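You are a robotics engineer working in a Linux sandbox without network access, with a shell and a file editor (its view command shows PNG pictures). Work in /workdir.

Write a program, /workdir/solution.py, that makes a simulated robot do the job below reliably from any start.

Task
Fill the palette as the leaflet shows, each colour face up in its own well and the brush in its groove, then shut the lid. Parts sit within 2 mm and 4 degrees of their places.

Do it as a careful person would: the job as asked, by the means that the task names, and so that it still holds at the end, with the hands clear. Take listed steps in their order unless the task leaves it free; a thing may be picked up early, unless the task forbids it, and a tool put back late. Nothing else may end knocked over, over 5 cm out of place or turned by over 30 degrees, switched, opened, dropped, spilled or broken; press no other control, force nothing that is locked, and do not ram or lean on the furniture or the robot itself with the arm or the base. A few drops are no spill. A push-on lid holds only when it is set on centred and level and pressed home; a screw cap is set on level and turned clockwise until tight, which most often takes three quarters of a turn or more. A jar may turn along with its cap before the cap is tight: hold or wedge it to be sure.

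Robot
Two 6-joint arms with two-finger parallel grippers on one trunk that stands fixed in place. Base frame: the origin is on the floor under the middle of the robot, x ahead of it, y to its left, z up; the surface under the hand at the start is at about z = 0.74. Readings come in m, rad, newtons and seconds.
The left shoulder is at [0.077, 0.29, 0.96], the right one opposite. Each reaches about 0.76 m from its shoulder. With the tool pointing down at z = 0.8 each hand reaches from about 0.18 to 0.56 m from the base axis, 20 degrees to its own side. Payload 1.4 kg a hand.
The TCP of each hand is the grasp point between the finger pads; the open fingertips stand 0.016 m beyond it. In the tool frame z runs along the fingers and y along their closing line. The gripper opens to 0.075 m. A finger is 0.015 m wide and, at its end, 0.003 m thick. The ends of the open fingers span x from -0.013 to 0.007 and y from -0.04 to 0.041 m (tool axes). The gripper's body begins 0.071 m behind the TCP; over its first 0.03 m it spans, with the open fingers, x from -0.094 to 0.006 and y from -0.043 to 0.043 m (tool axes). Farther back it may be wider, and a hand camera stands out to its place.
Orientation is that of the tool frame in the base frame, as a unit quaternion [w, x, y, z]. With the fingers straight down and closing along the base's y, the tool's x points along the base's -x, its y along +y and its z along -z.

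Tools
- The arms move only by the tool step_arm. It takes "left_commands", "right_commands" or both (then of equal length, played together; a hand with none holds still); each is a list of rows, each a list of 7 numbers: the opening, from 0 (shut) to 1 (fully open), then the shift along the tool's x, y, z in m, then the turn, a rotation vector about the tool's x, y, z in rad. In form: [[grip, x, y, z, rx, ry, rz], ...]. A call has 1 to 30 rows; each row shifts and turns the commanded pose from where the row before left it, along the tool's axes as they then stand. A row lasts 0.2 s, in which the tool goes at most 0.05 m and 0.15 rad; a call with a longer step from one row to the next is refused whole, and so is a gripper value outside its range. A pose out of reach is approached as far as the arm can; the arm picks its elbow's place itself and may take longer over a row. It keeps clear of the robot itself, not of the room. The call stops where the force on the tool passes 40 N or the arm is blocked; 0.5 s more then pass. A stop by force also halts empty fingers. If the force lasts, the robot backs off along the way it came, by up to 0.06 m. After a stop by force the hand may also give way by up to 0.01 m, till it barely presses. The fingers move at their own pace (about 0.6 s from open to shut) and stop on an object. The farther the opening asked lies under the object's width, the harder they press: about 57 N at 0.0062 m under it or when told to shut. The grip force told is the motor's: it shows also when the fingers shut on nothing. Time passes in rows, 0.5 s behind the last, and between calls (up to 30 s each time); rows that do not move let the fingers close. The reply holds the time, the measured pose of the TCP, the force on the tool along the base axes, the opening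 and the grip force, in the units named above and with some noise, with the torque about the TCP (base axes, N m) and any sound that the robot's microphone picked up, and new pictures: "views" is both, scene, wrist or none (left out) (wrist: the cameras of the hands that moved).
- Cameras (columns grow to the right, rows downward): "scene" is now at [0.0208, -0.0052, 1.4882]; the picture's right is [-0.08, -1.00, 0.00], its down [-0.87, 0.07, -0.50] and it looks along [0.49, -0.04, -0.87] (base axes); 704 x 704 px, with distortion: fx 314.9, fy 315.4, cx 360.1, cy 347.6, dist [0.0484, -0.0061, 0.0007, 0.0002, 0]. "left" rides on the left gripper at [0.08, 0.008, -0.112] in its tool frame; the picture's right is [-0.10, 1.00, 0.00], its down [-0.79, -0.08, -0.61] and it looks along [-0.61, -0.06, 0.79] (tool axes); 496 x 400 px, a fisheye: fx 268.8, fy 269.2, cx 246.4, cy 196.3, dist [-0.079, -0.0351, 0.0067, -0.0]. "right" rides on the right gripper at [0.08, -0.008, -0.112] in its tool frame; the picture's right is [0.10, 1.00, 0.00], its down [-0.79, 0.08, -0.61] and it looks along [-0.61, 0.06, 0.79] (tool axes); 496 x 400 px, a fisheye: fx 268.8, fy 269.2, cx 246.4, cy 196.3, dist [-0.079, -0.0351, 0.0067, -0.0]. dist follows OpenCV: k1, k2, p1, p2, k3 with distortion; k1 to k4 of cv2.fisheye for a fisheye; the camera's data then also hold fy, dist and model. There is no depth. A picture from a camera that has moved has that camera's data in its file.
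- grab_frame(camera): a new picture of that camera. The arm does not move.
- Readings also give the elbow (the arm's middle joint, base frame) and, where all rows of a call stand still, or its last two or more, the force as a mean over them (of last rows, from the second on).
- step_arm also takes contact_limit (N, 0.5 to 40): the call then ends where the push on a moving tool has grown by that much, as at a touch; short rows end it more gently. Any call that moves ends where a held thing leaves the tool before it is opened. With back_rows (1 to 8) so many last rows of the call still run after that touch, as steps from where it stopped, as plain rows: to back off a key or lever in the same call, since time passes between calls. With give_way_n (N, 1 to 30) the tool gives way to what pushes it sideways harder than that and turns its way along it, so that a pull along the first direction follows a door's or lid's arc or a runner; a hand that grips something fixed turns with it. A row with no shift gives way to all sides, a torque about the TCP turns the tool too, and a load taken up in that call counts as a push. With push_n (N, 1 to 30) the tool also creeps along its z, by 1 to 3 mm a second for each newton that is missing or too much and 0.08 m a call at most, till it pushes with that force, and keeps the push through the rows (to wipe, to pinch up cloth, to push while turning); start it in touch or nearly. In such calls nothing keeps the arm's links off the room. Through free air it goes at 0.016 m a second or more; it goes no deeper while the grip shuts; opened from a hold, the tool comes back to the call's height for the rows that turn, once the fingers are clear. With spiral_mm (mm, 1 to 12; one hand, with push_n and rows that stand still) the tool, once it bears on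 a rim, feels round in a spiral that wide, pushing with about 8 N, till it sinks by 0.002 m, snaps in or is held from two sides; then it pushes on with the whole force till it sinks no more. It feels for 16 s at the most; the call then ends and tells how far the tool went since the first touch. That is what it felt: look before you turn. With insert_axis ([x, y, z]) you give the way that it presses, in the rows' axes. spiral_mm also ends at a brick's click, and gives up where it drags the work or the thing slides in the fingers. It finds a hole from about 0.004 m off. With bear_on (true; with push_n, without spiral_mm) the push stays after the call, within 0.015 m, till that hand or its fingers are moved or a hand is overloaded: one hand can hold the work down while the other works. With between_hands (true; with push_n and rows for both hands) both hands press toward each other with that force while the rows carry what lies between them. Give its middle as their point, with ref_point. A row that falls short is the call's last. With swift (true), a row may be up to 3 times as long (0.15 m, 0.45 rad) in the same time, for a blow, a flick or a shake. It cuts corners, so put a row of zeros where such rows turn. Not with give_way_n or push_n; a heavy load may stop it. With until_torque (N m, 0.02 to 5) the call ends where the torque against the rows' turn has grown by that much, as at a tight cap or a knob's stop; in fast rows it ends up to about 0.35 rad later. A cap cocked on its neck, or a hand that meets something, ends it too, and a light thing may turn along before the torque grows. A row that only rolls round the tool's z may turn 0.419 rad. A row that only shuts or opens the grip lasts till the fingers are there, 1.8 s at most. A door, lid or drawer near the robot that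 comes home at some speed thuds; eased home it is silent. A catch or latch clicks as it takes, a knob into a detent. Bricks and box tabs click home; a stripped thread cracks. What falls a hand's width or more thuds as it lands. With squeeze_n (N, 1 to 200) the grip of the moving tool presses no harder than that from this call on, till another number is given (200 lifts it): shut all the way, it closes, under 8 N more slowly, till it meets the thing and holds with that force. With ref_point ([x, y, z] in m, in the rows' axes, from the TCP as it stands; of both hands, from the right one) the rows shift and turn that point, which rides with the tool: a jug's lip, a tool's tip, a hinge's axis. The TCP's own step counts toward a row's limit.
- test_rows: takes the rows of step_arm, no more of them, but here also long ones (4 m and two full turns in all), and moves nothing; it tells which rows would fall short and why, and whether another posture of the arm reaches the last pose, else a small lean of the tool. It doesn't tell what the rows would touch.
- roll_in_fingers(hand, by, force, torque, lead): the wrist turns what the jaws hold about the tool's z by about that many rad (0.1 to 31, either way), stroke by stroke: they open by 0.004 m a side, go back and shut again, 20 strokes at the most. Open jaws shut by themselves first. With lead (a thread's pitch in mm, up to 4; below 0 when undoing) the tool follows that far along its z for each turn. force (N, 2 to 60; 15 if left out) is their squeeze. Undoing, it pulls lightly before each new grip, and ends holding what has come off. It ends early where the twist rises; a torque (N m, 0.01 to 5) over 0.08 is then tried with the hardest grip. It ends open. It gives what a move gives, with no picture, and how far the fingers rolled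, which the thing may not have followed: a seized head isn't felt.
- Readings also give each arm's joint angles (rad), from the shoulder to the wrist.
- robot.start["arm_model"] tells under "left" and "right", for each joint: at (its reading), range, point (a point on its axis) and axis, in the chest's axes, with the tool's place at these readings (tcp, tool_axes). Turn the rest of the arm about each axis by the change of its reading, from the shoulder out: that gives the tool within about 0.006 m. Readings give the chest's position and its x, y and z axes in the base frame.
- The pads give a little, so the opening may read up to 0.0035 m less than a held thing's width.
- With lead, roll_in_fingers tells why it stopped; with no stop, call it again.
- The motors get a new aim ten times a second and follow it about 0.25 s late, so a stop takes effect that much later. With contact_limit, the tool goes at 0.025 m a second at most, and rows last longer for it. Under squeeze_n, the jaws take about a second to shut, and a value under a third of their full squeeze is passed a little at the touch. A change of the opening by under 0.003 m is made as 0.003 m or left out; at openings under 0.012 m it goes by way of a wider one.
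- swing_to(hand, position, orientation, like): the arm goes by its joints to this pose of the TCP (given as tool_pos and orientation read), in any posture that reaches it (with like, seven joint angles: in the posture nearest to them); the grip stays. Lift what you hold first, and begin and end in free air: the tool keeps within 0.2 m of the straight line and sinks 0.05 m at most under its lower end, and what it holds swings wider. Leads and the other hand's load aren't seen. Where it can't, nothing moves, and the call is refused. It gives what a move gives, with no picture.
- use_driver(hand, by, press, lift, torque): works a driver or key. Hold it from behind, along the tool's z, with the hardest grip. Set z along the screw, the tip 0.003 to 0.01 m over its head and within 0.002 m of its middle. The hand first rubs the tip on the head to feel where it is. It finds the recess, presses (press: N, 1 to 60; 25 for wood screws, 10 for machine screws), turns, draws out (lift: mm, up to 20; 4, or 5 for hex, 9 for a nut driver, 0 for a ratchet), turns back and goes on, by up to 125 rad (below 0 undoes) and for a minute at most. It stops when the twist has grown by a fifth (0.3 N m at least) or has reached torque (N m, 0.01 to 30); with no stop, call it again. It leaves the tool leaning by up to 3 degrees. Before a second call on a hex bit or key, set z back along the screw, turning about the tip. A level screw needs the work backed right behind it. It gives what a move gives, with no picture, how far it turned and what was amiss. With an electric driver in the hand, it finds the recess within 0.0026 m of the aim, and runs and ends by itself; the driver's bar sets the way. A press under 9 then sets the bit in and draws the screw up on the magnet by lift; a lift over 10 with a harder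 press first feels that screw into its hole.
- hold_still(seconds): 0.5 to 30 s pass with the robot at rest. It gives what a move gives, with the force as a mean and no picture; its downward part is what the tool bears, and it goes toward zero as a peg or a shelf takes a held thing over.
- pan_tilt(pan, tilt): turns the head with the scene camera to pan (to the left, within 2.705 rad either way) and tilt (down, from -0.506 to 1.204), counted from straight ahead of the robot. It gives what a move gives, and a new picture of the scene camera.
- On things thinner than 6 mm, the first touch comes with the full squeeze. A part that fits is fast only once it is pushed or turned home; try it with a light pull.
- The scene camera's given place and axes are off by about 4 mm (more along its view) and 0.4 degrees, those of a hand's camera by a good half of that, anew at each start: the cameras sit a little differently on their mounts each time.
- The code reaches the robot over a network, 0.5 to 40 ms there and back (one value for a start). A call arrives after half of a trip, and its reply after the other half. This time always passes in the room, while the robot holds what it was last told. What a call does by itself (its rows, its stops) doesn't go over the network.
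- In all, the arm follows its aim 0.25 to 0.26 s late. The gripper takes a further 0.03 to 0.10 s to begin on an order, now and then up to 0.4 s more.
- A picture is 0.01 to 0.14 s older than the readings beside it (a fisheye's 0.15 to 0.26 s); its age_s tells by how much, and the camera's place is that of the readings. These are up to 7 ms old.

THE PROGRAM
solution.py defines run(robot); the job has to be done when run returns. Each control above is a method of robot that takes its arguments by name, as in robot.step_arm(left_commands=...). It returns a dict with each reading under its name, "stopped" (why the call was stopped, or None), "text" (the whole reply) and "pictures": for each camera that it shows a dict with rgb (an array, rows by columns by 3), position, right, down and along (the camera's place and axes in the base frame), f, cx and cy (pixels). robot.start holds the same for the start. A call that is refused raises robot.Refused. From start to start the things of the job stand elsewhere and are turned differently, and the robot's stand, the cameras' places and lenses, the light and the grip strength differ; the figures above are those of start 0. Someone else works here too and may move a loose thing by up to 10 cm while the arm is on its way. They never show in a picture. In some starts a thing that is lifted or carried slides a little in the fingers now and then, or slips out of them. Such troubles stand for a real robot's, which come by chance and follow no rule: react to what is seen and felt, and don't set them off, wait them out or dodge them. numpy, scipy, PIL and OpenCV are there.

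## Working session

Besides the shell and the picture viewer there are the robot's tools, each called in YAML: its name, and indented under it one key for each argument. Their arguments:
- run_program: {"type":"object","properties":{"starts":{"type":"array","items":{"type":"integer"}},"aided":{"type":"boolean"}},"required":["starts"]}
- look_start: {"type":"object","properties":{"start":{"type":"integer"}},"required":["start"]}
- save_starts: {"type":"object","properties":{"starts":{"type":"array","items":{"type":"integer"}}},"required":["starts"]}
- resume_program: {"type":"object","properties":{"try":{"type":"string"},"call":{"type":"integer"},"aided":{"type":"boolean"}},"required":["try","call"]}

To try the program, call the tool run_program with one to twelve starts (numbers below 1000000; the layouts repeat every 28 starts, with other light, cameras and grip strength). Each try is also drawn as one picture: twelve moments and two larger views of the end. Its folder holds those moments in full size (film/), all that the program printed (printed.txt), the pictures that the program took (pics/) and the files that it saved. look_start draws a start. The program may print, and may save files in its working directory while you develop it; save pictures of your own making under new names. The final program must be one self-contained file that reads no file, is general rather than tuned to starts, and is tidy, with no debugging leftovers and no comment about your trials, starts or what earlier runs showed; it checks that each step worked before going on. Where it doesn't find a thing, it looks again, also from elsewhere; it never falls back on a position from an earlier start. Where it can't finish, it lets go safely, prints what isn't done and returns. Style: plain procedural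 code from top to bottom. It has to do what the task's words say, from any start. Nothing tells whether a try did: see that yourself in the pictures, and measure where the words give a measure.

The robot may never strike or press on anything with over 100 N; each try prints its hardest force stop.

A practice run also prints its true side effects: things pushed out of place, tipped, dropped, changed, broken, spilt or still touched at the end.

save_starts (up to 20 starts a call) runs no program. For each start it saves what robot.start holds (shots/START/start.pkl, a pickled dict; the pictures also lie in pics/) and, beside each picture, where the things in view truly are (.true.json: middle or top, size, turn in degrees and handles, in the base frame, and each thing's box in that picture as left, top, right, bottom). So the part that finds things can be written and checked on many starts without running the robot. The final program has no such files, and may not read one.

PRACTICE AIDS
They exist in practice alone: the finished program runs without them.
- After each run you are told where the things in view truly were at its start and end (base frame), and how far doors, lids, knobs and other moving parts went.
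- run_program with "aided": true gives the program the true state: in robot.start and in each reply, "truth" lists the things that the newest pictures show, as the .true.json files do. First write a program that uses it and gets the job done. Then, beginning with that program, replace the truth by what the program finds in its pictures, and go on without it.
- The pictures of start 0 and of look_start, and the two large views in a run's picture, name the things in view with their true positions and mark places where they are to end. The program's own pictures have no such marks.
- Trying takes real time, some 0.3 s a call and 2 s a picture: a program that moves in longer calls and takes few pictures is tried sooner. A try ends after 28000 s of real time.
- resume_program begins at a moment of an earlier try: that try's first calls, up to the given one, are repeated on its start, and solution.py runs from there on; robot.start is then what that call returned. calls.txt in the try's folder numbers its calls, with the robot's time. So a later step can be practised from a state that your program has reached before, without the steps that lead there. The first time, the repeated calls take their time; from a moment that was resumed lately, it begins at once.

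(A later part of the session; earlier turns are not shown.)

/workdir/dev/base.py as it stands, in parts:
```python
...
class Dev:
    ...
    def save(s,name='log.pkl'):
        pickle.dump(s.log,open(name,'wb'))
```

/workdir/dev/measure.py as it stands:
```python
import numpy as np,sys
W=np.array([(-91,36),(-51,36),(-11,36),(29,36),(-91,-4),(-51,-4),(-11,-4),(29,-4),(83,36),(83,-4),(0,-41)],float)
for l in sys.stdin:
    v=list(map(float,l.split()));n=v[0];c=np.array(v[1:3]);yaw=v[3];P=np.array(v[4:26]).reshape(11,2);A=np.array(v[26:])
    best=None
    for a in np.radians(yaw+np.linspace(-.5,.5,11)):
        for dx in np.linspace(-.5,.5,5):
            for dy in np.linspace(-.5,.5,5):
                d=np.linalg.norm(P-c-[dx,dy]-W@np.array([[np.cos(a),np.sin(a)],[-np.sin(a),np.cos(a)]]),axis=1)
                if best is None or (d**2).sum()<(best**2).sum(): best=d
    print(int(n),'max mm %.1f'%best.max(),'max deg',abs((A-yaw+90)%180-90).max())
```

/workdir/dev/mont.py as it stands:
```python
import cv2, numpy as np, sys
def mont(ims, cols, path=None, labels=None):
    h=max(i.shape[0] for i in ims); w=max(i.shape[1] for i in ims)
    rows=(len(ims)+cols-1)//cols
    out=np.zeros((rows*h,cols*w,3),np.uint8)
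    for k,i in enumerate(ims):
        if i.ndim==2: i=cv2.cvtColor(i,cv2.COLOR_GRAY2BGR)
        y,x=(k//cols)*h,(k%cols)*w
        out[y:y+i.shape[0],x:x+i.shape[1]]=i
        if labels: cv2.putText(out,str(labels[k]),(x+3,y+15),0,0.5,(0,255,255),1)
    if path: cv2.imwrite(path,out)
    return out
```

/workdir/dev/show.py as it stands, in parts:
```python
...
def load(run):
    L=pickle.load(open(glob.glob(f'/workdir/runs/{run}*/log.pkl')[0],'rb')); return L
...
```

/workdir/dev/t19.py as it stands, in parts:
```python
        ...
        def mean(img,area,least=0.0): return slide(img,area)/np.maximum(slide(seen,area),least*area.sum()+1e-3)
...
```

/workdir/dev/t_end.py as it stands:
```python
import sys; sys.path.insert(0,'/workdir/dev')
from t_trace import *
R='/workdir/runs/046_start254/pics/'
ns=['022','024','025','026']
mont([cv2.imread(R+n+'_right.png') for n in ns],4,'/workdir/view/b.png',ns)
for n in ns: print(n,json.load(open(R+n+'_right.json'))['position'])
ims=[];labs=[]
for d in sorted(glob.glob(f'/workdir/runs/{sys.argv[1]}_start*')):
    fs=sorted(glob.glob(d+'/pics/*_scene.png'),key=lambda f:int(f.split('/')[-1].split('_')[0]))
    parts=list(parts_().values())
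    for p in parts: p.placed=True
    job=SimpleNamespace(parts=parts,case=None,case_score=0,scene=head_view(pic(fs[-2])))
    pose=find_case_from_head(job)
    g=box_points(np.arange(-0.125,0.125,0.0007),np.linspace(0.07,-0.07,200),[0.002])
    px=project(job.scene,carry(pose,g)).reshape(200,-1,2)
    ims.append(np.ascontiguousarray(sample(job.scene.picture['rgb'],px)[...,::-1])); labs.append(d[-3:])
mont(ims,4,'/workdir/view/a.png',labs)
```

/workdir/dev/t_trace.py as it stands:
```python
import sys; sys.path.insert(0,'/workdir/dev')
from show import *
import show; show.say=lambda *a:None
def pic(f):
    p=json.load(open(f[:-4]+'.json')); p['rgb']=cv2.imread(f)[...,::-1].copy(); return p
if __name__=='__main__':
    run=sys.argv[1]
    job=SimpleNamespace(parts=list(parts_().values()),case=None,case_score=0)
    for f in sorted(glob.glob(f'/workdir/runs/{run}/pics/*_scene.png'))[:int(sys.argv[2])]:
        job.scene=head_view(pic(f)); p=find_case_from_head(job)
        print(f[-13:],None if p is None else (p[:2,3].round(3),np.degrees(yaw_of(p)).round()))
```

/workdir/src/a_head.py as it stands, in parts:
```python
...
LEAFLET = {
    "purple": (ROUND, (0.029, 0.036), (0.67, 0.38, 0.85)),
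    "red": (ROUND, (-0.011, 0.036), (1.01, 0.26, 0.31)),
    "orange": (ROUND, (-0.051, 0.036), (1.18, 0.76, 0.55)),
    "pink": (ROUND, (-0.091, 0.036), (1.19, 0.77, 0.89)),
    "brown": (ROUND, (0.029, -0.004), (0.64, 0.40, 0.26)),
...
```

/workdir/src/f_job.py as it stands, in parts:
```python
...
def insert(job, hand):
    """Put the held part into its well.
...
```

```bash
cd /workdir; cat > dev/t_play.py <<'EOF'
import sys; sys.path.insert(0,'/workdir/dev')
from show import *
import os
W=np.array([v[1] for v in LEAFLET.values()])*1000
rows=[]
for f in sorted(glob.glob('/workdir/runs/0[2345]*/log.pkl')):
    L=pickle.load(open(f,'rb'))
    T=[e['truth'] for e in L if e['kind']=='call' and e.get('truth')]
    for t in T[::-1]:
        t=t['things'] if isinstance(t,dict) else t
        c=[x for x in t if x['name']=='palette case']; b=[x for x in t if x['name'].endswith('d brush')]; p=[x for x in t if x['name'].endswith(' pan')]
        if c and b and len(p)==10: break
    else: continue
    if abs(b[0]['centre'][2]-0.751)>0.0006 or max(x['centre'][2] for x in p)>0.7505: continue
    C=np.array(c[0]['centre'][:2])*1000; yaw=np.radians(c[0]['yaw'])
    R=np.array([[np.cos(yaw),-np.sin(yaw)],[np.sin(yaw),np.cos(yaw)]])
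    P=(np.array([x['centre'][:2] for x in p])*1000-C)@R
    k=np.linalg.norm(P[:,None]-W[None,:10],axis=2).argmin(0); P=P[k]
    if abs(P-W[:10]).max()>4: continue
    B=(np.array(b[0]['centre'][:2])*1000-C)@R
    rows.append(np.r_[B-W[10],(P-W[:10]).ravel()])
rows=np.array(rows); np.save('/workdir/dev/play.npy',rows)
print(len(rows)); print('brush mean',rows[:,:2].mean(0).round(2),'sd',rows[:,:2].std(0).round(2))
print('pans mean',rows[:,2:].mean(0).reshape(10,2).round(2).tolist()); print('pans sd',rows[:,2:].std(0).reshape(10,2).round(2).tolist())
print('x',np.sort(rows[:,0]).round(1)); print('y',np.sort(rows[:,1]).round(1))
print(c[0],b[0])
EOF
timeout 570 python dev/t_play.py; ls shots/3; python -c "
import json,glob
f=sorted(glob.glob('/workdir/shots/3/pics/*scene*.true.json'))[0]; d=json.load(open(f)); print(type(d), list(d) if isinstance(d,dict) else '')
for x in (d['things'] if isinstance(d,dict) else d):
    if 'pan' not in x['name']: print(x)
"
```

```text
97
brush mean [ 0.07 -0.88] sd [1.28 0.68]
pans mean [[0.17, -0.8], [0.1, -0.78], [0.05, -0.81], [-0.01, -0.96], [0.09, -0.94], [0.1, -0.98], [0.04, -1.02], [-0.06, -1.09], [-0.13, -0.6], [-0.26, -1.11]]
pans sd [[0.67, 0.61], [0.66, 0.48], [0.73, 0.59], [0.62, 0.67], [0.56, 0.57], [0.57, 0.5], [0.5, 0.62], [0.53, 0.76], [0.57, 0.63], [0.53, 0.73]]
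x [-2.  -2.  -1.9 -1.9 -1.8 -1.8 -1.7 -1.6 -1.5 -1.5 -1.5 -1.4 -1.4 -1.4 -1.3 -1.3 -1.3 -1.3 -1.2 -1.2 -1.2 -1.2 -1.2 -1.2 -1.1 -1.  -1.  -1.  -1.  -0.8 -0.8 -0.8 -0.8 -0.8 -0.7 -0.7 -0.7 -0.6 -0.6
 -0.6 -0.5 -0.5 -0.4 -0.3 -0.3 -0.3 -0.3 -0.3 -0.2 -0.1 -0.   0.2  0.3  0.3  0.5  0.5  0.5  0.5  0.6  0.6  0.7  0.7  0.7  0.7  0.7  0.8  0.9  1.   1.2  1.2  1.2  1.2  1.2  1.2  1.3  1.4  1.4  1.5
  1.5  1.5  1.5  1.5  1.5  1.6  1.6  1.6  1.7  1.8  1.8  1.9  2.1  2.1  2.2  2.3  2.4  2.5  2.6]
y [-2.3 -2.2 -2.2 -2.2 -2.  -2.  -1.9 -1.9 -1.9 -1.5 -1.5 -1.5 -1.5 -1.5 -1.5 -1.5 -1.4 -1.4 -1.4 -1.4 -1.4 -1.4 -1.4 -1.4 -1.4 -1.3 -1.2 -1.2 -1.2 -1.2 -1.2 -1.2 -1.2 -1.2 -1.1 -1.1 -1.1 -1.1 -1.1
 -1.1 -1.1 -1.1 -1.1 -1.1 -1.  -1.  -1.  -1.  -1.  -1.  -1.  -1.  -1.  -0.9 -0.9 -0.9 -0.8 -0.8 -0.8 -0.8 -0.6 -0.6 -0.6 -0.6 -0.6 -0.5 -0.5 -0.5 -0.5 -0.5 -0.4 -0.4 -0.4 -0.4 -0.4 -0.4 -0.3 -0.3
 -0.2 -0.2 -0.2 -0.2 -0.2 -0.1 -0.  -0.   0.   0.   0.2  0.2  0.2  0.2  0.3  0.6  0.6  0.6  0.8]
{'name': 'palette case', 'centre': [0.537, -0.032, 0.745], 'size': [0.232, 0.12, 0.011], 'yaw': -60.0, 'tilt': 0, 'foot_top_z': [0.74, 0.751]} {'name': 'double-ended brush', 'centre': [0.502, -0.054, 0.751], 'size': [0.14, 0.01, 0.01], 'yaw': 120.0, 'tilt': 15, 'foot_top_z': [0.745, 0.757]}
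pics
start.pkl
<class 'dict'> ['time_s', 'things']
{'name': 'palette case', 'centre': [0.489, 0.101, 0.745], 'size': [0.232, 0.12, 0.011], 'yaw': 22.0, 'tilt': 0, 'foot_top_z': [0.74, 0.751], 'box': [325, 370, 378, 441]}
{'name': 'double-ended brush', 'centre': [0.475, -0.118, 0.756], 'size': [0.14, 0.01, 0.01], 'yaw': -86.0, 'tilt': 15, 'foot_top_z': [0.75, 0.762], 'box': [395, 410, 440, 414]}
{'name': 'face cloth', 'centre': [0.546, 0.616, 0.758], 'corners': [[0.644, 0.704, 0.756], [0.455, 0.705, 0.747], [0.446, 0.553, 0.747], [0.644, 0.526, 0.751]], 'top_z': 0.788, 'own_corners': [[0.644, 0.704, 0.756], [0.455, 0.705, 0.747], [0.446, 0.553, 0.747], [0.644, 0.526, 0.751]], 'lies_open': 0.39, 'box': [168, 347, 239, 395]}
{'name': 'face cloth tray', 'centre': [0.545, 0.615, 0.76], 'size': [0.19, 0.21, 0.04], 'yaw': -90.0, 'tilt': 0, 'foot_top_z': [0.74, 0.78], 'box': [159, 344, 245, 402]}
```

```bash
cd /workdir; sed -i 's/(0,-41)\],float)/(0,-41)],float)+[0,-0.9]/' dev/measure.py; python dev/measure.py <<'EOF'
268 429 60 9 334 80 374 86 411 93 452 100 339 41 379 47 419 53 458 60 505 108 512 68 436 18 9 -171 -170
269 500 -115 173 586 -162 546 -156 507 -151 466 -145 591 -122 551 -117 512 -111 472 -106 414 -139 418 -100 507 -74 -8 -7 173
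270 471 -69 -138 563 -35 532 -63 502 -88 473 -116 536 -5 506 -32 476 -58 445 -86 432 -150 405 -121 444 -37 -139 41 -139
271 499 26 -131 585 72 560 42 533 12 505 -19 555 99 529 67 503 38 476 8 471 -58 440 -33 467 53 -131 -131 -132
272 418 -30 -99 467 55 460 15 454 -24 448 -64 427 61 420 22 414 -18 408 -57 439 -117 400 -111 376 -23 -99 -99 82
273 477 51 -23 407 119 444 103 480 87 517 72 392 82 428 66 465 51 502 35 567 50 551 14 462 11 -23 -23 157
274 461 -14 -15 381 42 420 33 459 23 498 13 372 4 410 -6 449 -16 488 -26 550 0 540 -39 452 -55 -15 -15 165
275 462 -23 -60 448 74 467 39 488 3 507 -31 413 53 434 19 453 -16 472 -51 533 -78 499 -97 425 -43 -60 -60 -60
276 455 56 -13 374 110 412 102 452 93 490 83 365 71 404 62 442 53 482 45 544 72 534 33 444 15 -13 167 168
277 538 -32 -60 523 65 543 29 563 -5 583 -40 487 44 508 10 527 -25 548 -59 609 -86 574 -106 501 -52 -60 -60 120
278 543 -122 -104 599 -41 590 -81 580 -119 571 -159 560 -31 551 -71 542 -110 532 -149 558 -211 520 -201 504 -111 -104 -104 76
279 414 42 -14 334 98 373 88 412 79 451 69 325 60 364 50 402 40 441 30 503 55 493 17 405 1 -14 -15 166
EOF
cmp solution.py old/final_053.py && echo same
cat > solution.py <<'EOF'
def run(robot):
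    print(robot.start["stopped"])
    print(robot.start["text"][:900])
EOF
```

```text
268 max mm 1.3 max deg 1.0
269 max mm 1.4 max deg 1.0
270 max mm 1.4 max deg 1.0
271 max mm 1.4 max deg 1.0
272 max mm 0.7 max deg 1.0
273 max mm 1.8 max deg 0.0
274 max mm 1.6 max deg 0.0
275 max mm 1.1 max deg 0.0
276 max mm 1.2 max deg 1.0
277 max mm 1.3 max deg 0.0
278 max mm 1.5 max deg 0.0
279 max mm 1.1 max deg 1.0
same
```

resume_program:
  try: "053_start277"
  call: 800

```text
start 277: the program ran to its end; ended at 909 s after 0 calls; force stops 1, the hardest at 40 N; side effects: none; picture: runs/054_start277/film.png
truly, at the start (base frame, m): palette case middle [0.536, -0.03, 0.745], turned -60.0 degrees; round colour pan middle [0.436, 0.298, 0.748], turned -90.0 degrees; round colour pan middle [0.49, -0.297, 0.748], turned -93.0 degrees; round colour pan middle [0.504, 0.23, 0.748], turned -90.0 degrees; round colour pan middle [0.436, 0.162, 0.748], turned -90.0 degrees; round colour pan middle [0.436, 0.23, 0.748], turned -90.0 degrees; round colour pan middle [0.504, 0.298, 0.748], turned -90.0 degrees; round colour pan middle [0.493, -0.23, 0.748], turned -93.0 degrees; round colour pan middle [0.504, 0.162, 0.748], turned -90.0 degrees; oblong powder pan middle [0.416, -0.397, 0.748], turned -93.0 degrees; oblong powder pan middle [0.486, -0.385, 0.748], turned -93.0 degrees; double-ended brush middle [0.421, -0.269, 0.756], turned -93.0 degrees; face cloth middle [0.496, 0.466, 0.758], its own corners [[0.594, 0.554, 0.756], [0.405, 0.555, 0.747], [0.396, 0.403, 0.747], [0.594, 0.376, 0.751]], 39% lying open; pan and brush tray middle [0.455, -0.314, 0.748], turned -93.0 degrees; face cloth tray middle [0.495, 0.465, 0.76], turned -90.0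 degrees; palette lid middle [0.615, 0.016, 0.81], turned to 108.7 degrees (shut 0.0, open 108.0)
truly, at the end (base frame, m): palette case middle [0.538, -0.032, 0.745], turned -60.0 degrees; round colour pan middle [0.523, 0.065, 0.75], turned -40.0 degrees; round colour pan middle [0.543, 0.029, 0.75], turned -62.0 degrees; round colour pan middle [0.563, -0.005, 0.75], turned -60.0 degrees; round colour pan middle [0.583, -0.04, 0.75], turned -109.0 degrees; round colour pan middle [0.487, 0.044, 0.75], turned -139.0 degrees; round colour pan middle [0.508, 0.01, 0.75], turned -131.0 degrees; round colour pan middle [0.527, -0.025, 0.75], turned -102.0 degrees; round colour pan middle [0.548, -0.059, 0.75], turned -170.0 degrees; oblong powder pan middle [0.609, -0.086, 0.75], turned -60.0 degrees; oblong powder pan middle [0.574, -0.106, 0.75], turned -60.0 degrees; double-ended brush middle [0.501, -0.052, 0.751], turned 120.0 degrees; palette lid middle [0.536, -0.033, 0.759], turned to -0.0 degrees (shut 0.0, open 108.0); pressed pan tray middle [0.47, 0.23, 0.745], turned -90.0 degrees; pan and brush tray middle [0.455, -0.314, 0.748], turned -92.0 degrees
truly, parts that move: palette lid turns from 0 (shut) to 108 (open) degrees: 108.7 at the start, -0 to 109.3 on the way, -0 at the end
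stopped in row 2 (left hand): the force on the tool passed its limit at 40 N (the readings are from after the stop); the commanded pose is now the measured one
time_s: 909.3
left_tool_pos: [0.474, -0.0193, 0.779]
left_orientation: [0.162, 0.282, 0.944, -0.051]
left_ft_force: [0.4, -1.3, -0.9]
left_ft_torque: [0.08, 0.03, -0.02]
left_opening: 0.0
left_gripper_force: 0.1
left_joint angles: [0.658, 1.018, 0.0, 1.112, 0.672, 1.59, 0.073]
left_elbow: [0.254, 0.1511, 1.0989]
right_tool_pos: [0.2552, -0.4532, 0.9458]
right_orientation: [0.003, 0.247, 0.969, -0.002]
right_ft_force: [0.2, 0.5, 0.3]
right_ft_torque: [0.0, 0.01, -0.02]
right_opening: 0.0
right_gripper_force: 0.2
right_joint angles: [-0.639, 0.077, 0.0, 1.881, 1.176, 1.573, -0.141]
right_elbow: [0.092, -0.3241, 1.2231]
left joints allow a turn about the tool's z of: [2.094, -1.92]
chest position: [0.0001, -0.0001, 0.9599]
chest axes: [[1.0, 0.0, 0.0], [0.0, 1.0, 0.0], [0.0, 0.0, 1.0]]
head pan, tilt: [0.002, 1.002]
heard: click
stops so far: 1, the hardest at 40 N
stopped in row 2 (left ha
```

resume_program:
  try: "053_start268"
  call: 837

```text
start 268: the program ran to its end; ended at 1039 s after 0 calls; force stops 1, the hardest at 40 N; side effects: none; picture: runs/055_start268/film.png
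truly, at the start (base frame, m): palette case middle [0.428, 0.06, 0.745], turned 9.0 degrees; round colour pan middle [0.434, 0.389, 0.748], turned -88.0 degrees; round colour pan middle [0.49, -0.179, 0.748], turned -83.0 degrees; round colour pan middle [0.504, 0.323, 0.748], turned -88.0 degrees; round colour pan middle [0.438, 0.253, 0.748], turned -88.0 degrees; round colour pan middle [0.436, 0.321, 0.748], turned -88.0 degrees; round colour pan middle [0.502, 0.391, 0.748], turned -88.0 degrees; round colour pan middle [0.482, -0.113, 0.748], turned -83.0 degrees; round colour pan middle [0.506, 0.255, 0.748], turned -88.0 degrees; oblong powder pan middle [0.435, -0.29, 0.748], turned -83.0 degrees; oblong powder pan middle [0.501, -0.266, 0.748], turned -83.0 degrees; double-ended brush middle [0.417, -0.163, 0.756], turned -83.0 degrees; palette lid middle [0.414, 0.15, 0.81], turned to 108.7 degrees (shut 0.0, open 108.0); pressed pan tray middle [0.47, 0.322, 0.745], turned -88.0 degrees; pan and brush tray middle [0.459, -0.201, 0.748], turned -83.0 degrees
truly, at the end (base frame, m): palette case middle [0.429, 0.06, 0.745], turned 9.0 degrees; round colour pan middle [0.334, 0.08, 0.75], turned -140.0 degrees; round colour pan middle [0.374, 0.086, 0.75], turned 20.0 degrees; round colour pan middle [0.411, 0.093, 0.75], turned 130.0 degrees; round colour pan middle [0.452, 0.1, 0.75], turned 170.0 degrees; round colour pan middle [0.339, 0.041, 0.75], turned -82.0 degrees; round colour pan middle [0.379, 0.047, 0.75], turned -82.0 degrees; round colour pan middle [0.419, 0.053, 0.75], turned -84.0 degrees; round colour pan middle [0.458, 0.06, 0.75], turned -102.0 degrees; oblong powder pan middle [0.505, 0.108, 0.75], turned 9.0 degrees; oblong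 powder pan middle [0.512, 0.068, 0.75], turned -171.0 degrees; double-ended brush middle [0.436, 0.018, 0.751], turned -170.0 degrees; palette lid middle [0.429, 0.058, 0.759], turned to -0.0 degrees (shut 0.0, open 108.0); pan and brush tray middle [0.459, -0.201, 0.748], turned -83.0 degrees; pressed pan tray middle [0.469, 0.322, 0.745], turned -88.0 degrees
truly, parts that move: palette lid turns from 0 (shut) to 108 (open) degrees: 108.7 at the start, -0 to 109.3 on the way, -0 at the end
stopped in row 3 (left hand): the force on the tool passed its limit at 40 N (the readings are from after the stop); the commanded pose is now the measured one
time_s: 1038.8
left_tool_pos: [0.4397, -0.0014, 0.7803]
left_orientation: [0.076, 0.298, 0.951, -0.028]
left_ft_force: [-1.9, 2.3, 1.3]
left_mean force: [-2.6, 2.16, 30.49]
left_ft_torque: [0.06, 0.04, -0.04]
left_opening: 0.0002
left_gripper_force: 0.0
left_joint angles: [0.667, 1.037, 0.0, 1.054, 0.888, 1.574, 0.059]
left_elbow: [0.2541, 0.147, 1.0938]
right_tool_pos: [0.2557, -0.4523, 0.9461]
right_orientation: [0.004, 0.246, 0.969, -0.001]
right_ft_force: [0.6, -1.1, -0.8]
right_mean force: [-1.23, 0.27, 0.25]
right_ft_torque: [0.0, -0.02, 0.02]
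right_opening: 0.0
right_gripper_force: 0.1
right_joint angles: [-0.639, 0.077, 0.0, 1.88, 1.178, 1.569, -0.14]
right_elbow: [0.092, -0.3239, 1.223]
left joints allow a turn about the tool's z of: [2.094, -1.92]
chest position: [0.0002, -0.0, 0.96]
chest axes: [[1.0, 0.0, 0.0], [0.0, 1.0, 0.0], [0.0, 0.0, 1.0]]
head pan, tilt: [0.0, 1.0]
hear
```

```bash
cd /workdir; cp old/final_053.py solution.py; cmp solution.py runs/053_start268/solution.py && echo restored
```

```text
restored
```

run_program:
  starts: [280,281,282,283,284,285,286,287]

```text
start 280: the program ran to its end; ended at 991 s after 830 calls; force stops 0; side effects: none; picture: runs/056_start280/film.png
truly, at the start (base frame, m): palette case middle [0.453, -0.021, 0.745], turned -41.0 degrees; round colour pan middle [0.416, 0.305, 0.748], turned -92.0 degrees; round colour pan middle [0.482, -0.284, 0.748], turned -84.0 degrees; round colour pan middle [0.482, 0.235, 0.748], turned -92.0 degrees; round colour pan middle [0.412, 0.169, 0.748], turned -92.0 degrees; round colour pan middle [0.414, 0.237, 0.748], turned -92.0 degrees; round colour pan middle [0.484, 0.303, 0.748], turned -92.0 degrees; round colour pan middle [0.475, -0.217, 0.748], turned -84.0 degrees; round colour pan middle [0.48, 0.167, 0.748], turned -92.0 degrees; oblong powder pan middle [0.424, -0.393, 0.748], turned -84.0 degrees; oblong powder pan middle [0.491, -0.371, 0.748], turned -84.0 degrees; double-ended brush middle [0.41, -0.266, 0.756], turned -84.0 degrees; pan and brush tray middle [0.45, -0.305, 0.748], turned -84.0 degrees; palette lid middle [0.513, 0.048, 0.81], turned to 108.7 degrees (shut 0.0, open 108.0); pressed pan tray middle [0.448, 0.236, 0.745], turned -92.0 degrees; face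 cloth middle [0.496, 0.466, 0.758], its own corners [[0.594, 0.554, 0.756], [0.405, 0.555, 0.747], [0.396, 0.403, 0.747], [0.594, 0.376, 0.751]], 39% lying open
truly, at the end (base frame, m): palette case middle [0.454, -0.021, 0.745], turned -41.0 degrees; round colour pan middle [0.408, 0.066, 0.75], turned 105.0 degrees; round colour pan middle [0.438, 0.04, 0.75], turned -32.0 degrees; round colour pan middle [0.469, 0.013, 0.75], turned 127.0 degrees; round colour pan middle [0.498, -0.013, 0.75], turned -45.0 degrees; round colour pan middle [0.382, 0.036, 0.75], turned -177.0 degrees; round colour pan middle [0.412, 0.009, 0.75], turned -179.0 degrees; round colour pan middle [0.442, -0.017, 0.75], turned 60.0 degrees; round colour pan middle [0.472, -0.044, 0.75], turned -142.0 degrees; oblong powder pan middle [0.539, -0.049, 0.75], turned -42.0 degrees; oblong powder pan middle [0.513, -0.079, 0.75], turned -41.0 degrees; double-ended brush middle [0.427, -0.053, 0.751], turned -41.0 degrees; face cloth middle [0.496, 0.466, 0.758], its own corners [[0.594, 0.554, 0.756], [0.405, 0.555, 0.747], [0.396, 0.403, 0.747], [0.594, 0.376, 0.751]], 39% lying open; face cloth tray middle [0.495, 0.465, 0.76], turned -90.0 degrees; pan and brush tray middle [0.449, -0.305, 0.748], turned -84.0 degrees; pressed pan tray middle [0.448, 0.236, 0.745], turned -92.0 degrees
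truly, parts that move: palette lid turns from 0 (shut) to 108 (open) degrees: 108.7 at the start, -0 to 109.2 on the way, -0 at the end

start 281: the program ran to its end; ended at 862 s after 704 calls; force stops 0; side effects: none; picture: runs/056_start281/film.png
truly, at the start (base frame, m): palette case middle [0.466, -0.015, 0.745], turned -85.0 degrees; round colour pan middle [0.418, 0.297, 0.748], turned -88.0 degrees; round colour pan middle [0.497, -0.292, 0.748], turned -90.0 degrees; round colour pan middle [0.488, 0.231, 0.748], turned -88.0 degrees; round colour pan middle [0.423, 0.161, 0.748], turned -88.0 degrees; round colour pan middle [0.42, 0.229, 0.748], turned -88.0 degrees; round colour pan middle [0.486, 0.299, 0.748], turned -88.0 degrees; round colour pan middle [0.497, -0.225, 0.748], turned -90.0 degrees; round colour pan middle [0.491, 0.163, 0.748], turned -88.0 degrees; oblong powder pan middle [0.428, -0.395, 0.748], turned -90.0 degrees; oblong powder pan middle [0.497, -0.38, 0.748], turned -90.0 degrees; double-ended brush middle [0.427, -0.267, 0.756], turned -90.0 degrees; pressed pan tray middle [0.454, 0.23, 0.745], turned -88.0 degrees; palette lid middle [0.557, -0.007, 0.81], turned to 108.4 degrees (shut 0.0, open 108.0); pan and brush tray middle [0.463, -0.31, 0.748], turned -90.0 degrees; face cloth middle [0.496, 0.466, 0.758], its own corners [[0.594, 0.554, 0.756], [0.405, 0.555, 0.747], [0.396, 0.403, 0.747], [0.594, 0.376, 0.751]], 39% lying open
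truly, at the end (base frame, m): palette case middle [0.466, -0.016, 0.745], turned -85.0 degrees; round colour pan middle [0.493, 0.078, 0.75], turned 153.0 degrees; round colour pan middle [0.496, 0.037, 0.75], turned -85.0 degrees; round colour pan middle [0.501, -0.003, 0.75], turned -80.0 degrees; round colour pan middle [0.504, -0.043, 0.75], turned -95.0 degrees; round colour pan middle [0.454, 0.074, 0.75], turned 129.0 degrees; round colour pan middle [0.457, 0.034, 0.75], turned 154.0 degrees; round colour pan middle [0.46, -0.006, 0.75], turned -62.0 degrees; round colour pan middle [0.464, -0.046, 0.75], turned 176.0 degrees; oblong powder pan middle [0.508, -0.096, 0.75], turned -85.0 degrees; oblong powder pan middle [0.469, -0.099, 0.75], turned -85.0 degrees; double-ended brush middle [0.426, -0.021, 0.751], turned -85.0 degrees; face cloth middle [0.496, 0.466, 0.758], its own corners [[0.594, 0.554, 0.756], [0.405, 0.555, 0.747], [0.396, 0.403, 0.747], [0.594, 0.376, 0.751]], 39% lying open; face cloth tray middle [0.495, 0.465, 0.76], turned -90.0 degrees; pan and brush tray middle [0.463, -0.31, 0.748], turned -90.0 degrees; pressed pan tray middle [0.455, 0.23, 0.745], turned -88.0 degrees
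truly, parts that move: palette lid turns from 0 (shut) to 108 (open) degrees: 108.4 at the start, -0 to 108.8 on the way, -0 at the end

start 282: the program ran to its end; ended at 1051 s after 875 calls; force stops 0; side effects: none; picture: runs/056_start282/film.png
truly, at the start (base frame, m): palette case middle [0.478, 0.01, 0.745], turned -3.0 degrees; round colour pan middle [0.459, 0.268, 0.748], turned -83.0 degrees; round colour pan middle [0.546, -0.293, 0.748], turned -98.0 degrees; round colour pan middle [0.535, 0.21, 0.748], turned -83.0 degrees; round colour pan middle [0.476, 0.134, 0.748], turned -83.0 degrees; round colour pan middle [0.467, 0.201, 0.748], turned -83.0 degrees; round colour pan middle [0.526, 0.277, 0.748], turned -83.0 degrees; round colour pan middle [0.569, -0.229, 0.748], turned 58.0 degrees; round colour pan middle [0.543, 0.142, 0.748], turned -83.0 degrees; oblong powder pan middle [0.464, -0.386, 0.748], turned -98.0 degrees; oblong powder pan middle [0.534, -0.38, 0.748], turned -98.0 degrees; double-ended brush middle [0.48, -0.259, 0.756], turned -98.0 degrees; palette lid middle [0.482, 0.102, 0.81], turned to 108.7 degrees (shut 0.0, open 108.0); pressed pan tray middle [0.501, 0.205, 0.745], turned -83.0 degrees; pan and brush tray middle [0.51, -0.306, 0.748], turned -98.0 degrees; face cloth middle [0.546, 0.466, 0.758], its own corners [[0.644, 0.554, 0.756], [0.455, 0.555, 0.747], [0.446, 0.403, 0.747], [0.644, 0.376, 0.751]], 39% lying open
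truly, at the end (base frame, m): palette case middle [0.452, -0.019, 0.745], turned -2.0 degrees; round colour pan middle [0.362, 0.019, 0.75], turned -95.0 degrees; round colour pan middle [0.403, 0.018, 0.75], turned -9.0 degrees; round colour pan middle [0.442, 0.016, 0.75], turned -58.0 degrees; round colour pan middle [0.483, 0.015, 0.75], turned 97.0 degrees; round colour pan middle [0.361, -0.021, 0.75], turned -105.0 degrees; round colour pan middle [0.401, -0.023, 0.75], turned -142.0 degrees; round colour pan middle [0.441, -0.024, 0.75], turned 42.0 degrees; round colour pan middle [0.481, -0.025, 0.75], turned -1.0 degrees; oblong powder pan middle [0.536, 0.012, 0.75], turned -2.0 degrees; oblong powder pan middle [0.535, -0.027, 0.75], turned -2.0 degrees; double-ended brush middle [0.452, -0.061, 0.751], turned 178.0 degrees; face cloth middle [0.546, 0.466, 0.758], its own corners [[0.644, 0.554, 0.756], [0.455, 0.555, 0.747], [0.446, 0.403, 0.747], [0.644, 0.376, 0.751]], 39% lying open; face cloth tray middle [0.545, 0.465, 0.76], turned -90.0 degrees; pan and brush tray middle [0.51, -0.306, 0.748], turned -98.0 degrees; pressed pan tray middle [0.501, 0.205, 0.745], turned -83.0 degrees
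truly, parts that move: palette lid turns from 0 (shut) to 108 (open) degrees: 108.7 at the start, -0 to 110 on the way, -0 at the end

start 283: the program ran to its end; ended at 1136 s after 945 calls; force stops 1, the hardest at 40 N; side effects: none; picture: runs/056_start283/film.png
truly, at the start (base frame, m): palette case middle [0.489, 0.101, 0.745], turned 22.0 degrees; round colour pan middle [0.469, 0.44, 0.748], turned -88.0 degrees; round colour pan middle [0.547, -0.138, 0.748], turned -86.0 degrees; round colour pan middle [0.539, 0.374, 0.748], turned -88.0 degrees; round colour pan middle [0.474, 0.304, 0.748], turned -88.0 degrees; round colour pan middle [0.471, 0.372, 0.748], turned -88.0 degrees; round colour pan middle [0.537, 0.442, 0.748], turned -88.0 degrees; round colour pan middle [0.542, -0.071, 0.748], turned -86.0 degrees; round colour pan middle [0.541, 0.306, 0.748], turned -88.0 degrees; oblong powder pan middle [0.485, -0.245, 0.748], turned -86.0 degrees; oblong powder pan middle [0.553, -0.225, 0.748], turned -86.0 degrees; double-ended brush middle [0.475, -0.118, 0.756], turned -86.0 degrees; palette lid middle [0.454, 0.185, 0.81], turned to 108.7 degrees (shut 0.0, open 108.0); pressed pan tray middle [0.505, 0.373, 0.745], turned -88.0 degrees; pan and brush tray middle [0.514, -0.158, 0.748], turned -86.0 degrees
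truly, at the end (base frame, m): palette case middle [0.489, 0.101, 0.745], turned 22.0 degrees; round colour pan middle [0.391, 0.098, 0.75], turned -104.0 degrees; round colour pan middle [0.427, 0.114, 0.75], turned 78.0 degrees; round colour pan middle [0.465, 0.129, 0.75], turned 114.0 degrees; round colour pan middle [0.503, 0.144, 0.75], turned 177.0 degrees; round colour pan middle [0.406, 0.062, 0.75], turned -113.0 degrees; round colour pan middle [0.443, 0.077, 0.75], turned 18.0 degrees; round colour pan middle [0.48, 0.092, 0.75], turned -156.0 degrees; round colour pan middle [0.517, 0.107, 0.75], turned -69.0 degrees; oblong powder pan middle [0.553, 0.165, 0.75], turned 22.0 degrees; oblong powder pan middle [0.567, 0.127, 0.75], turned 22.0 degrees; double-ended brush middle [0.506, 0.063, 0.751], turned -158.0 degrees; pressed pan tray middle [0.505, 0.373, 0.745], turned -88.0 degrees; face cloth middle [0.546, 0.616, 0.758], its own corners [[0.644, 0.704, 0.756], [0.455, 0.705, 0.747], [0.446, 0.553, 0.747], [0.644, 0.526, 0.751]], 39% lying open; face cloth tray middle [0.545, 0.615, 0.76], turned -90.0 degrees; pan and brush tray middle [0.513, -0.158, 0.748], turned -85.0 degrees
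truly, parts that move: palette lid turns from 0 (shut) to 108 (open) degrees: 108.7 at the start, -0 to 109.1 on the way, -0 at the end

start 284: the program ran to its end; ended at 1101 s after 905 calls; force stops 0; side effects: none; picture: runs/056_start284/film.png
truly, at the start (base frame, m): palette case middle [0.549, -0.081, 0.745], turned -82.0 degrees; round colour pan middle [0.471, 0.254, 0.748], turned -86.0 degrees; round colour pan middle [0.554, -0.337, 0.748], turned -90.0 degrees; round colour pan middle [0.543, 0.19, 0.748], turned -86.0 degrees; round colour pan middle [0.48, 0.118, 0.748], turned -86.0 degrees; round colour pan middle [0.476, 0.186, 0.748], turned -86.0 degrees; round colour pan middle [0.539, 0.258, 0.748], turned -86.0 degrees; round colour pan middle [0.558, -0.254, 0.748], turned -109.0 degrees; round colour pan middle [0.548, 0.123, 0.748], turned -86.0 degrees; oblong powder pan middle [0.485, -0.44, 0.748], turned -90.0 degrees; oblong powder pan middle [0.554, -0.425, 0.748], turned -90.0 degrees; double-ended brush middle [0.484, -0.312, 0.756], turned -90.0 degrees; face cloth middle [0.546, 0.416, 0.758], its own corners [[0.644, 0.504, 0.756], [0.455, 0.505, 0.747], [0.446, 0.353, 0.747], [0.644, 0.326, 0.751]], 39% lying open; face cloth tray middle [0.545, 0.415, 0.76], turned -90.0 degrees; pan and brush tray middle [0.52, -0.355, 0.748], turned -90.0 degrees; palette lid middle [0.639, -0.068, 0.81], turned to 108.7 degrees (shut 0.0, open 108.0)
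truly, at the end (base frame, m): palette case middle [0.51, -0.086, 0.745], turned -83.0 degrees; round colour pan middle [0.533, 0.009, 0.75], turned -57.0 degrees; round colour pan middle [0.538, -0.032, 0.75], turned -79.0 degrees; round colour pan middle [0.543, -0.072, 0.75], turned -94.0 degrees; round colour pan middle [0.548, -0.111, 0.75], turned -91.0 degrees; round colour pan middle [0.493, 0.003, 0.75], turned -104.0 degrees; round colour pan middle [0.499, -0.036, 0.75], turned -111.0 degrees; round colour pan middle [0.503, -0.076, 0.75], turned 114.0 degrees; round colour pan middle [0.509, -0.115, 0.75], turned 33.0 degrees; oblong powder pan middle [0.554, -0.164, 0.75], turned -83.0 degrees; oblong powder pan middle [0.515, -0.169, 0.75], turned -83.0 degrees; double-ended brush middle [0.469, -0.093, 0.751], turned -82.0 degrees; pan and brush tray middle [0.519, -0.355, 0.748], turned -90.0 degrees; face cloth middle [0.546, 0.416, 0.758], its own corners [[0.644, 0.504, 0.756], [0.455, 0.505, 0.747], [0.446, 0.353, 0.747], [0.644, 0.326, 0.751]], 39% lying open; face cloth tray middle [0.545, 0.415, 0.76], turned -90.0 degrees; pressed pan tray middle [0.51, 0.188, 0.745], turned -86.0 degrees
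truly, parts that move: palette lid turns from 0 (shut) to 108 (open) degrees: 108.7 at the start, -0 to 110 on the way, -0 at the end

start 285: the program ran to its end; ended at 990 s after 828 calls; force stops 0; side effects: none; picture: runs/056_start285/film.png
truly, at the start (base frame, m): palette case middle [0.416, -0.126, 0.745], turned -142.0 degrees; round colour pan middle [0.44, 0.206, 0.748], turned -93.0 degrees; round colour pan middle [0.506, -0.397, 0.748], turned -90.0 degrees; round colour pan middle [0.505, 0.135, 0.748], turned -93.0 degrees; round colour pan middle [0.433, 0.07, 0.748], turned -93.0 degrees; round colour pan middle [0.437, 0.138, 0.748], turned -93.0 degrees; round colour pan middle [0.508, 0.203, 0.748], turned -93.0 degrees; round colour pan middle [0.506, -0.33, 0.748], turned -90.0 degrees; round colour pan middle [0.501, 0.067, 0.748], turned -93.0 degrees; oblong powder pan middle [0.437, -0.5, 0.748], turned -90.0 degrees; oblong powder pan middle [0.506, -0.485, 0.748], turned -90.0 degrees; double-ended brush middle [0.436, -0.372, 0.756], turned -90.0 degrees; palette lid middle [0.472, -0.198, 0.81], turned to 108.7 degrees (shut 0.0, open 108.0); face cloth middle [0.496, 0.366, 0.758], its own corners [[0.594, 0.454, 0.756], [0.405, 0.455, 0.747], [0.396, 0.303, 0.747], [0.594, 0.276, 0.751]], 39% lying open; face cloth tray middle [0.495, 0.365, 0.76], turned -90.0 degrees; pan and brush tray middle [0.472, -0.415, 0.748], turned -90.0 degrees
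truly, at the end (base frame, m): palette case middle [0.416, -0.126, 0.745], turned -142.0 degrees; round colour pan middle [0.509, -0.098, 0.75], turned 34.0 degrees; round colour pan middle [0.478, -0.122, 0.75], turned 127.0 degrees; round colour pan middle [0.447, -0.147, 0.75], turned -148.0 degrees; round colour pan middle [0.414, -0.172, 0.75], turned -109.0 degrees; round colour pan middle [0.485, -0.066, 0.75], turned -122.0 degrees; round colour pan middle [0.453, -0.09, 0.75], turned -53.0 degrees; round colour pan middle [0.421, -0.115, 0.75], turned 50.0 degrees; round colour pan middle [0.39, -0.14, 0.75], turned 111.0 degrees; oblong powder pan middle [0.372, -0.204, 0.75], turned -142.0 degrees; oblong powder pan middle [0.348, -0.173, 0.75], turned -142.0 degrees; double-ended brush middle [0.391, -0.092, 0.751], turned 38.0 degrees; pan and brush tray middle [0.472, -0.415, 0.748], turned -90.0 degrees; face cloth middle [0.496, 0.366, 0.758], its own corners [[0.594, 0.454, 0.756], [0.405, 0.455, 0.747], [0.396, 0.303, 0.747], [0.594, 0.276, 0.751]], 39% lying open; face cloth tray middle [0.495, 0.365, 0.76], turned -90.0 degrees; palette lid middle [0.415, -0.124, 0.759], turned to -0.0 degrees (shut 0.0, open 108.0)
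truly, parts that move: palette lid turns from 0 (shut) to 108 (open) degrees: 108.7 at the start, -0 to 109.2 on the way, -0 at the end

start 286: the program ran to its end; ended at 940 s after 790 calls; force stops 0; side effects: none; picture: runs/056_start286/film.png
truly, at the start (base frame, m): palette case middle [0.451, 0.071, 0.745], turned -78.0 degrees; round colour pan middle [0.417, 0.387, 0.748], turned -89.0 degrees; round colour pan middle [0.494, -0.195, 0.748], turned -86.0 degrees; round colour pan middle [0.486, 0.32, 0.748], turned -89.0 degrees; round colour pan middle [0.419, 0.251, 0.748], turned -89.0 degrees; round colour pan middle [0.418, 0.319, 0.748], turned -89.0 degrees; round colour pan middle [0.485, 0.388, 0.748], turned -89.0 degrees; round colour pan middle [0.49, -0.128, 0.748], turned -86.0 degrees; round colour pan middle [0.487, 0.252, 0.748], turned -89.0 degrees; oblong powder pan middle [0.432, -0.302, 0.748], turned -86.0 degrees; oblong powder pan middle [0.5, -0.282, 0.748], turned -86.0 degrees; double-ended brush middle [0.423, -0.174, 0.756], turned -86.0 degrees; pressed pan tray middle [0.452, 0.319, 0.745], turned -89.0 degrees; palette lid middle [0.54, 0.09, 0.81], turned to 108.7 degrees (shut 0.0, open 108.0); pan and brush tray middle [0.461, -0.215, 0.748], turned -86.0 degrees; face cloth middle [0.496, 0.566, 0.758], its own corners [[0.594, 0.654, 0.756], [0.405, 0.655, 0.747], [0.396, 0.503, 0.747], [0.594, 0.476, 0.751]], 39% lying open
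truly, at the end (base frame, m): palette case middle [0.451, 0.071, 0.745], turned -78.0 degrees; round colour pan middle [0.467, 0.167, 0.75], turned 144.0 degrees; round colour pan middle [0.475, 0.129, 0.75], turned -48.0 degrees; round colour pan middle [0.483, 0.088, 0.75], turned -74.0 degrees; round colour pan middle [0.491, 0.051, 0.75], turned -95.0 degrees; round colour pan middle [0.427, 0.159, 0.75], turned 159.0 degrees; round colour pan middle [0.436, 0.119, 0.75], turned -179.0 degrees; round colour pan middle [0.443, 0.081, 0.75], turned -72.0 degrees; round colour pan middle [0.452, 0.041, 0.75], turned 87.0 degrees; oblong powder pan middle [0.502, -0.003, 0.75], turned -78.0 degrees; oblong powder pan middle [0.463, -0.012, 0.75], turned -78.0 degrees; double-ended brush middle [0.411, 0.061, 0.751], turned -78.0 degrees; pressed pan tray middle [0.452, 0.319, 0.745], turned -89.0 degrees; face cloth middle [0.496, 0.566, 0.758], its own corners [[0.594, 0.654, 0.756], [0.405, 0.655, 0.747], [0.396, 0.503, 0.747], [0.594, 0.476, 0.751]], 39% lying open; face cloth tray middle [0.495, 0.565, 0.76], turned -90.0 degrees; pan and brush tray middle [0.461, -0.215, 0.748], turned -86.0 degrees
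truly, parts that move: palette lid turns from 0 (shut) to 108 (open) degrees: 108.7 at the start, -0 to 109.2 on the way, -0 at the end

start 287: the program ran to its end; ended at 881 s after 740 calls; force stops 0; side effects: none; picture: runs/056_start287/film.png
truly, at the start (base frame, m): palette case middle [0.482, -0.014, 0.745], turned -85.0 degrees; round colour pan middle [0.418, 0.309, 0.748], turned -86.0 degrees; round colour pan middle [0.492, -0.306, 0.748], turned -85.0 degrees; round colour pan middle [0.491, 0.246, 0.748], turned -86.0 degrees; round colour pan middle [0.428, 0.173, 0.748], turned -86.0 degrees; round colour pan middle [0.423, 0.241, 0.748], turned -86.0 degrees; round colour pan middle [0.486, 0.314, 0.748], turned -86.0 degrees; round colour pan middle [0.45, -0.228, 0.748], turned 96.0 degrees; round colour pan middle [0.496, 0.178, 0.748], turned -86.0 degrees; oblong powder pan middle [0.433, -0.415, 0.748], turned -85.0 degrees; oblong powder pan middle [0.5, -0.393, 0.748], turned -85.0 degrees; double-ended brush middle [0.42, -0.287, 0.756], turned -85.0 degrees; pressed pan tray middle [0.457, 0.244, 0.745], turned -86.0 degrees; palette lid middle [0.572, -0.006, 0.81], turned to 108.4 degrees (shut 0.0, open 108.0); pan and brush tray middle [0.46, -0.327, 0.748], turned -85.0 degrees; face cloth middle [0.496, 0.466, 0.758], its own corners [[0.594, 0.554, 0.756], [0.405, 0.555, 0.747], [0.396, 0.403, 0.747], [0.594, 0.376, 0.751]], 39% lying open
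truly, at the end (base frame, m): palette case middle [0.482, -0.016, 0.745], turned -86.0 degrees; round colour pan middle [0.51, 0.078, 0.75], turned -170.0 degrees; round colour pan middle [0.513, 0.037, 0.75], turned -77.0 degrees; round colour pan middle [0.516, -0.003, 0.75], turned -74.0 degrees; round colour pan middle [0.519, -0.042, 0.75], turned -88.0 degrees; round colour pan middle [0.471, 0.074, 0.75], turned -166.0 degrees; round colour pan middle [0.473, 0.035, 0.75], turned 89.0 degrees; round colour pan middle [0.476, -0.005, 0.75], turned -87.0 degrees; round colour pan middle [0.48, -0.045, 0.75], turned -139.0 degrees; oblong powder pan middle [0.523, -0.095, 0.75], turned -86.0 degrees; oblong powder pan middle [0.484, -0.1, 0.75], turned 94.0 degrees; double-ended brush middle [0.441, -0.02, 0.751], turned -86.0 degrees; face cloth middle [0.496, 0.466, 0.758], its own corners [[0.594, 0.554, 0.756], [0.405, 0.555, 0.747], [0.396, 0.403, 0.747], [0.594, 0.376, 0.751]], 39% lying open; face cloth tray middle [0.495, 0.465, 0.76], turned -90.0 degrees; pan and brush tray middle [0.46, -0.327, 0.748], turned -85.0 degrees; pressed pan tray middle [0.457, 0.243, 0.745], turned -86.0 degrees
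truly, parts that move: palette lid turns from 0 (shut) to 108 (open) degrees: 108.4 at the start, -0 to 109.2 on the way, -0 at the end
```

```bash
cd /workdir; cat runs/056_*/printed.txt; python dev/measure.py <<'EOF'
280 454 -21 -41 408 66 438 40 469 13 498 -13 382 36 412 9 442 -17 472 -44 539 -49 513 -79 427 -53 -42 -41 -41
281 466 -16 -85 493 78 496 37 501 -3 504 -43 454 74 457 34 460 -6 464 -46 508 -96 469 -99 426 -21 -85 -85 -85
282 452 -19 -2 362 19 403 18 442 16 483 15 361 -21 401 -23 441 -24 481 -25 536 12 535 -27 452 -61 -2 -2 178
283 489 101 22 391 98 427 114 465 129 503 144 406 62 443 77 480 92 517 107 553 165 567 127 506 63 22 22 -158
284 510 -86 -83 533 9 538 -32 543 -72 548 -111 493 3 499 -36 503 -76 509 -115 554 -164 515 -169 469 -93 -83 -83 -82
285 416 -126 -142 509 -98 478 -122 447 -147 414 -172 485 -66 453 -90 421 -115 390 -140 372 -204 348 -173 391 -92 -142 -142 38
286 451 71 -78 467 167 475 129 483 88 491 51 427 159 436 119 443 81 452 41 502 -3 463 -12 411 61 -78 -78 -78
287 482 -16 -86 510 78 513 37 516 -3 519 -42 471 74 473 35 476 -5 480 -45 523 -95 484 -100 441 -20 -86 94 -86
EOF
tail -14 runs/056_start283/calls.txt | tr '\n' ';'; python dev/t_end.py 056 > /dev/null
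```

```text
280 max mm 1.0 max deg 1.0
281 max mm 1.5 max deg 0.0
282 max mm 1.2 max deg 0.0
283 max mm 1.7 max deg 0.0
284 max mm 1.5 max deg 1.0
285 max mm 1.0 max deg 0.0
286 max mm 1.5 max deg 0.0
287 max mm 1.2 max deg 0.0
932 1119.5 s step_arm;933 1120.4 s step_arm;934 1121.5 s step_arm;935 1122.6 s step_arm;936 1123.8 s step_arm;937 1124.9 s step_arm;938 1126.0 s step_arm;939 1127.1 s step_arm;940 1128.2 s step_arm;941 1129.1 s step_arm;942 1130.1 s step_arm;943 1131.2 s step_arm;944 1134.9 s step_arm;945 1135.7 s swing_to;
```

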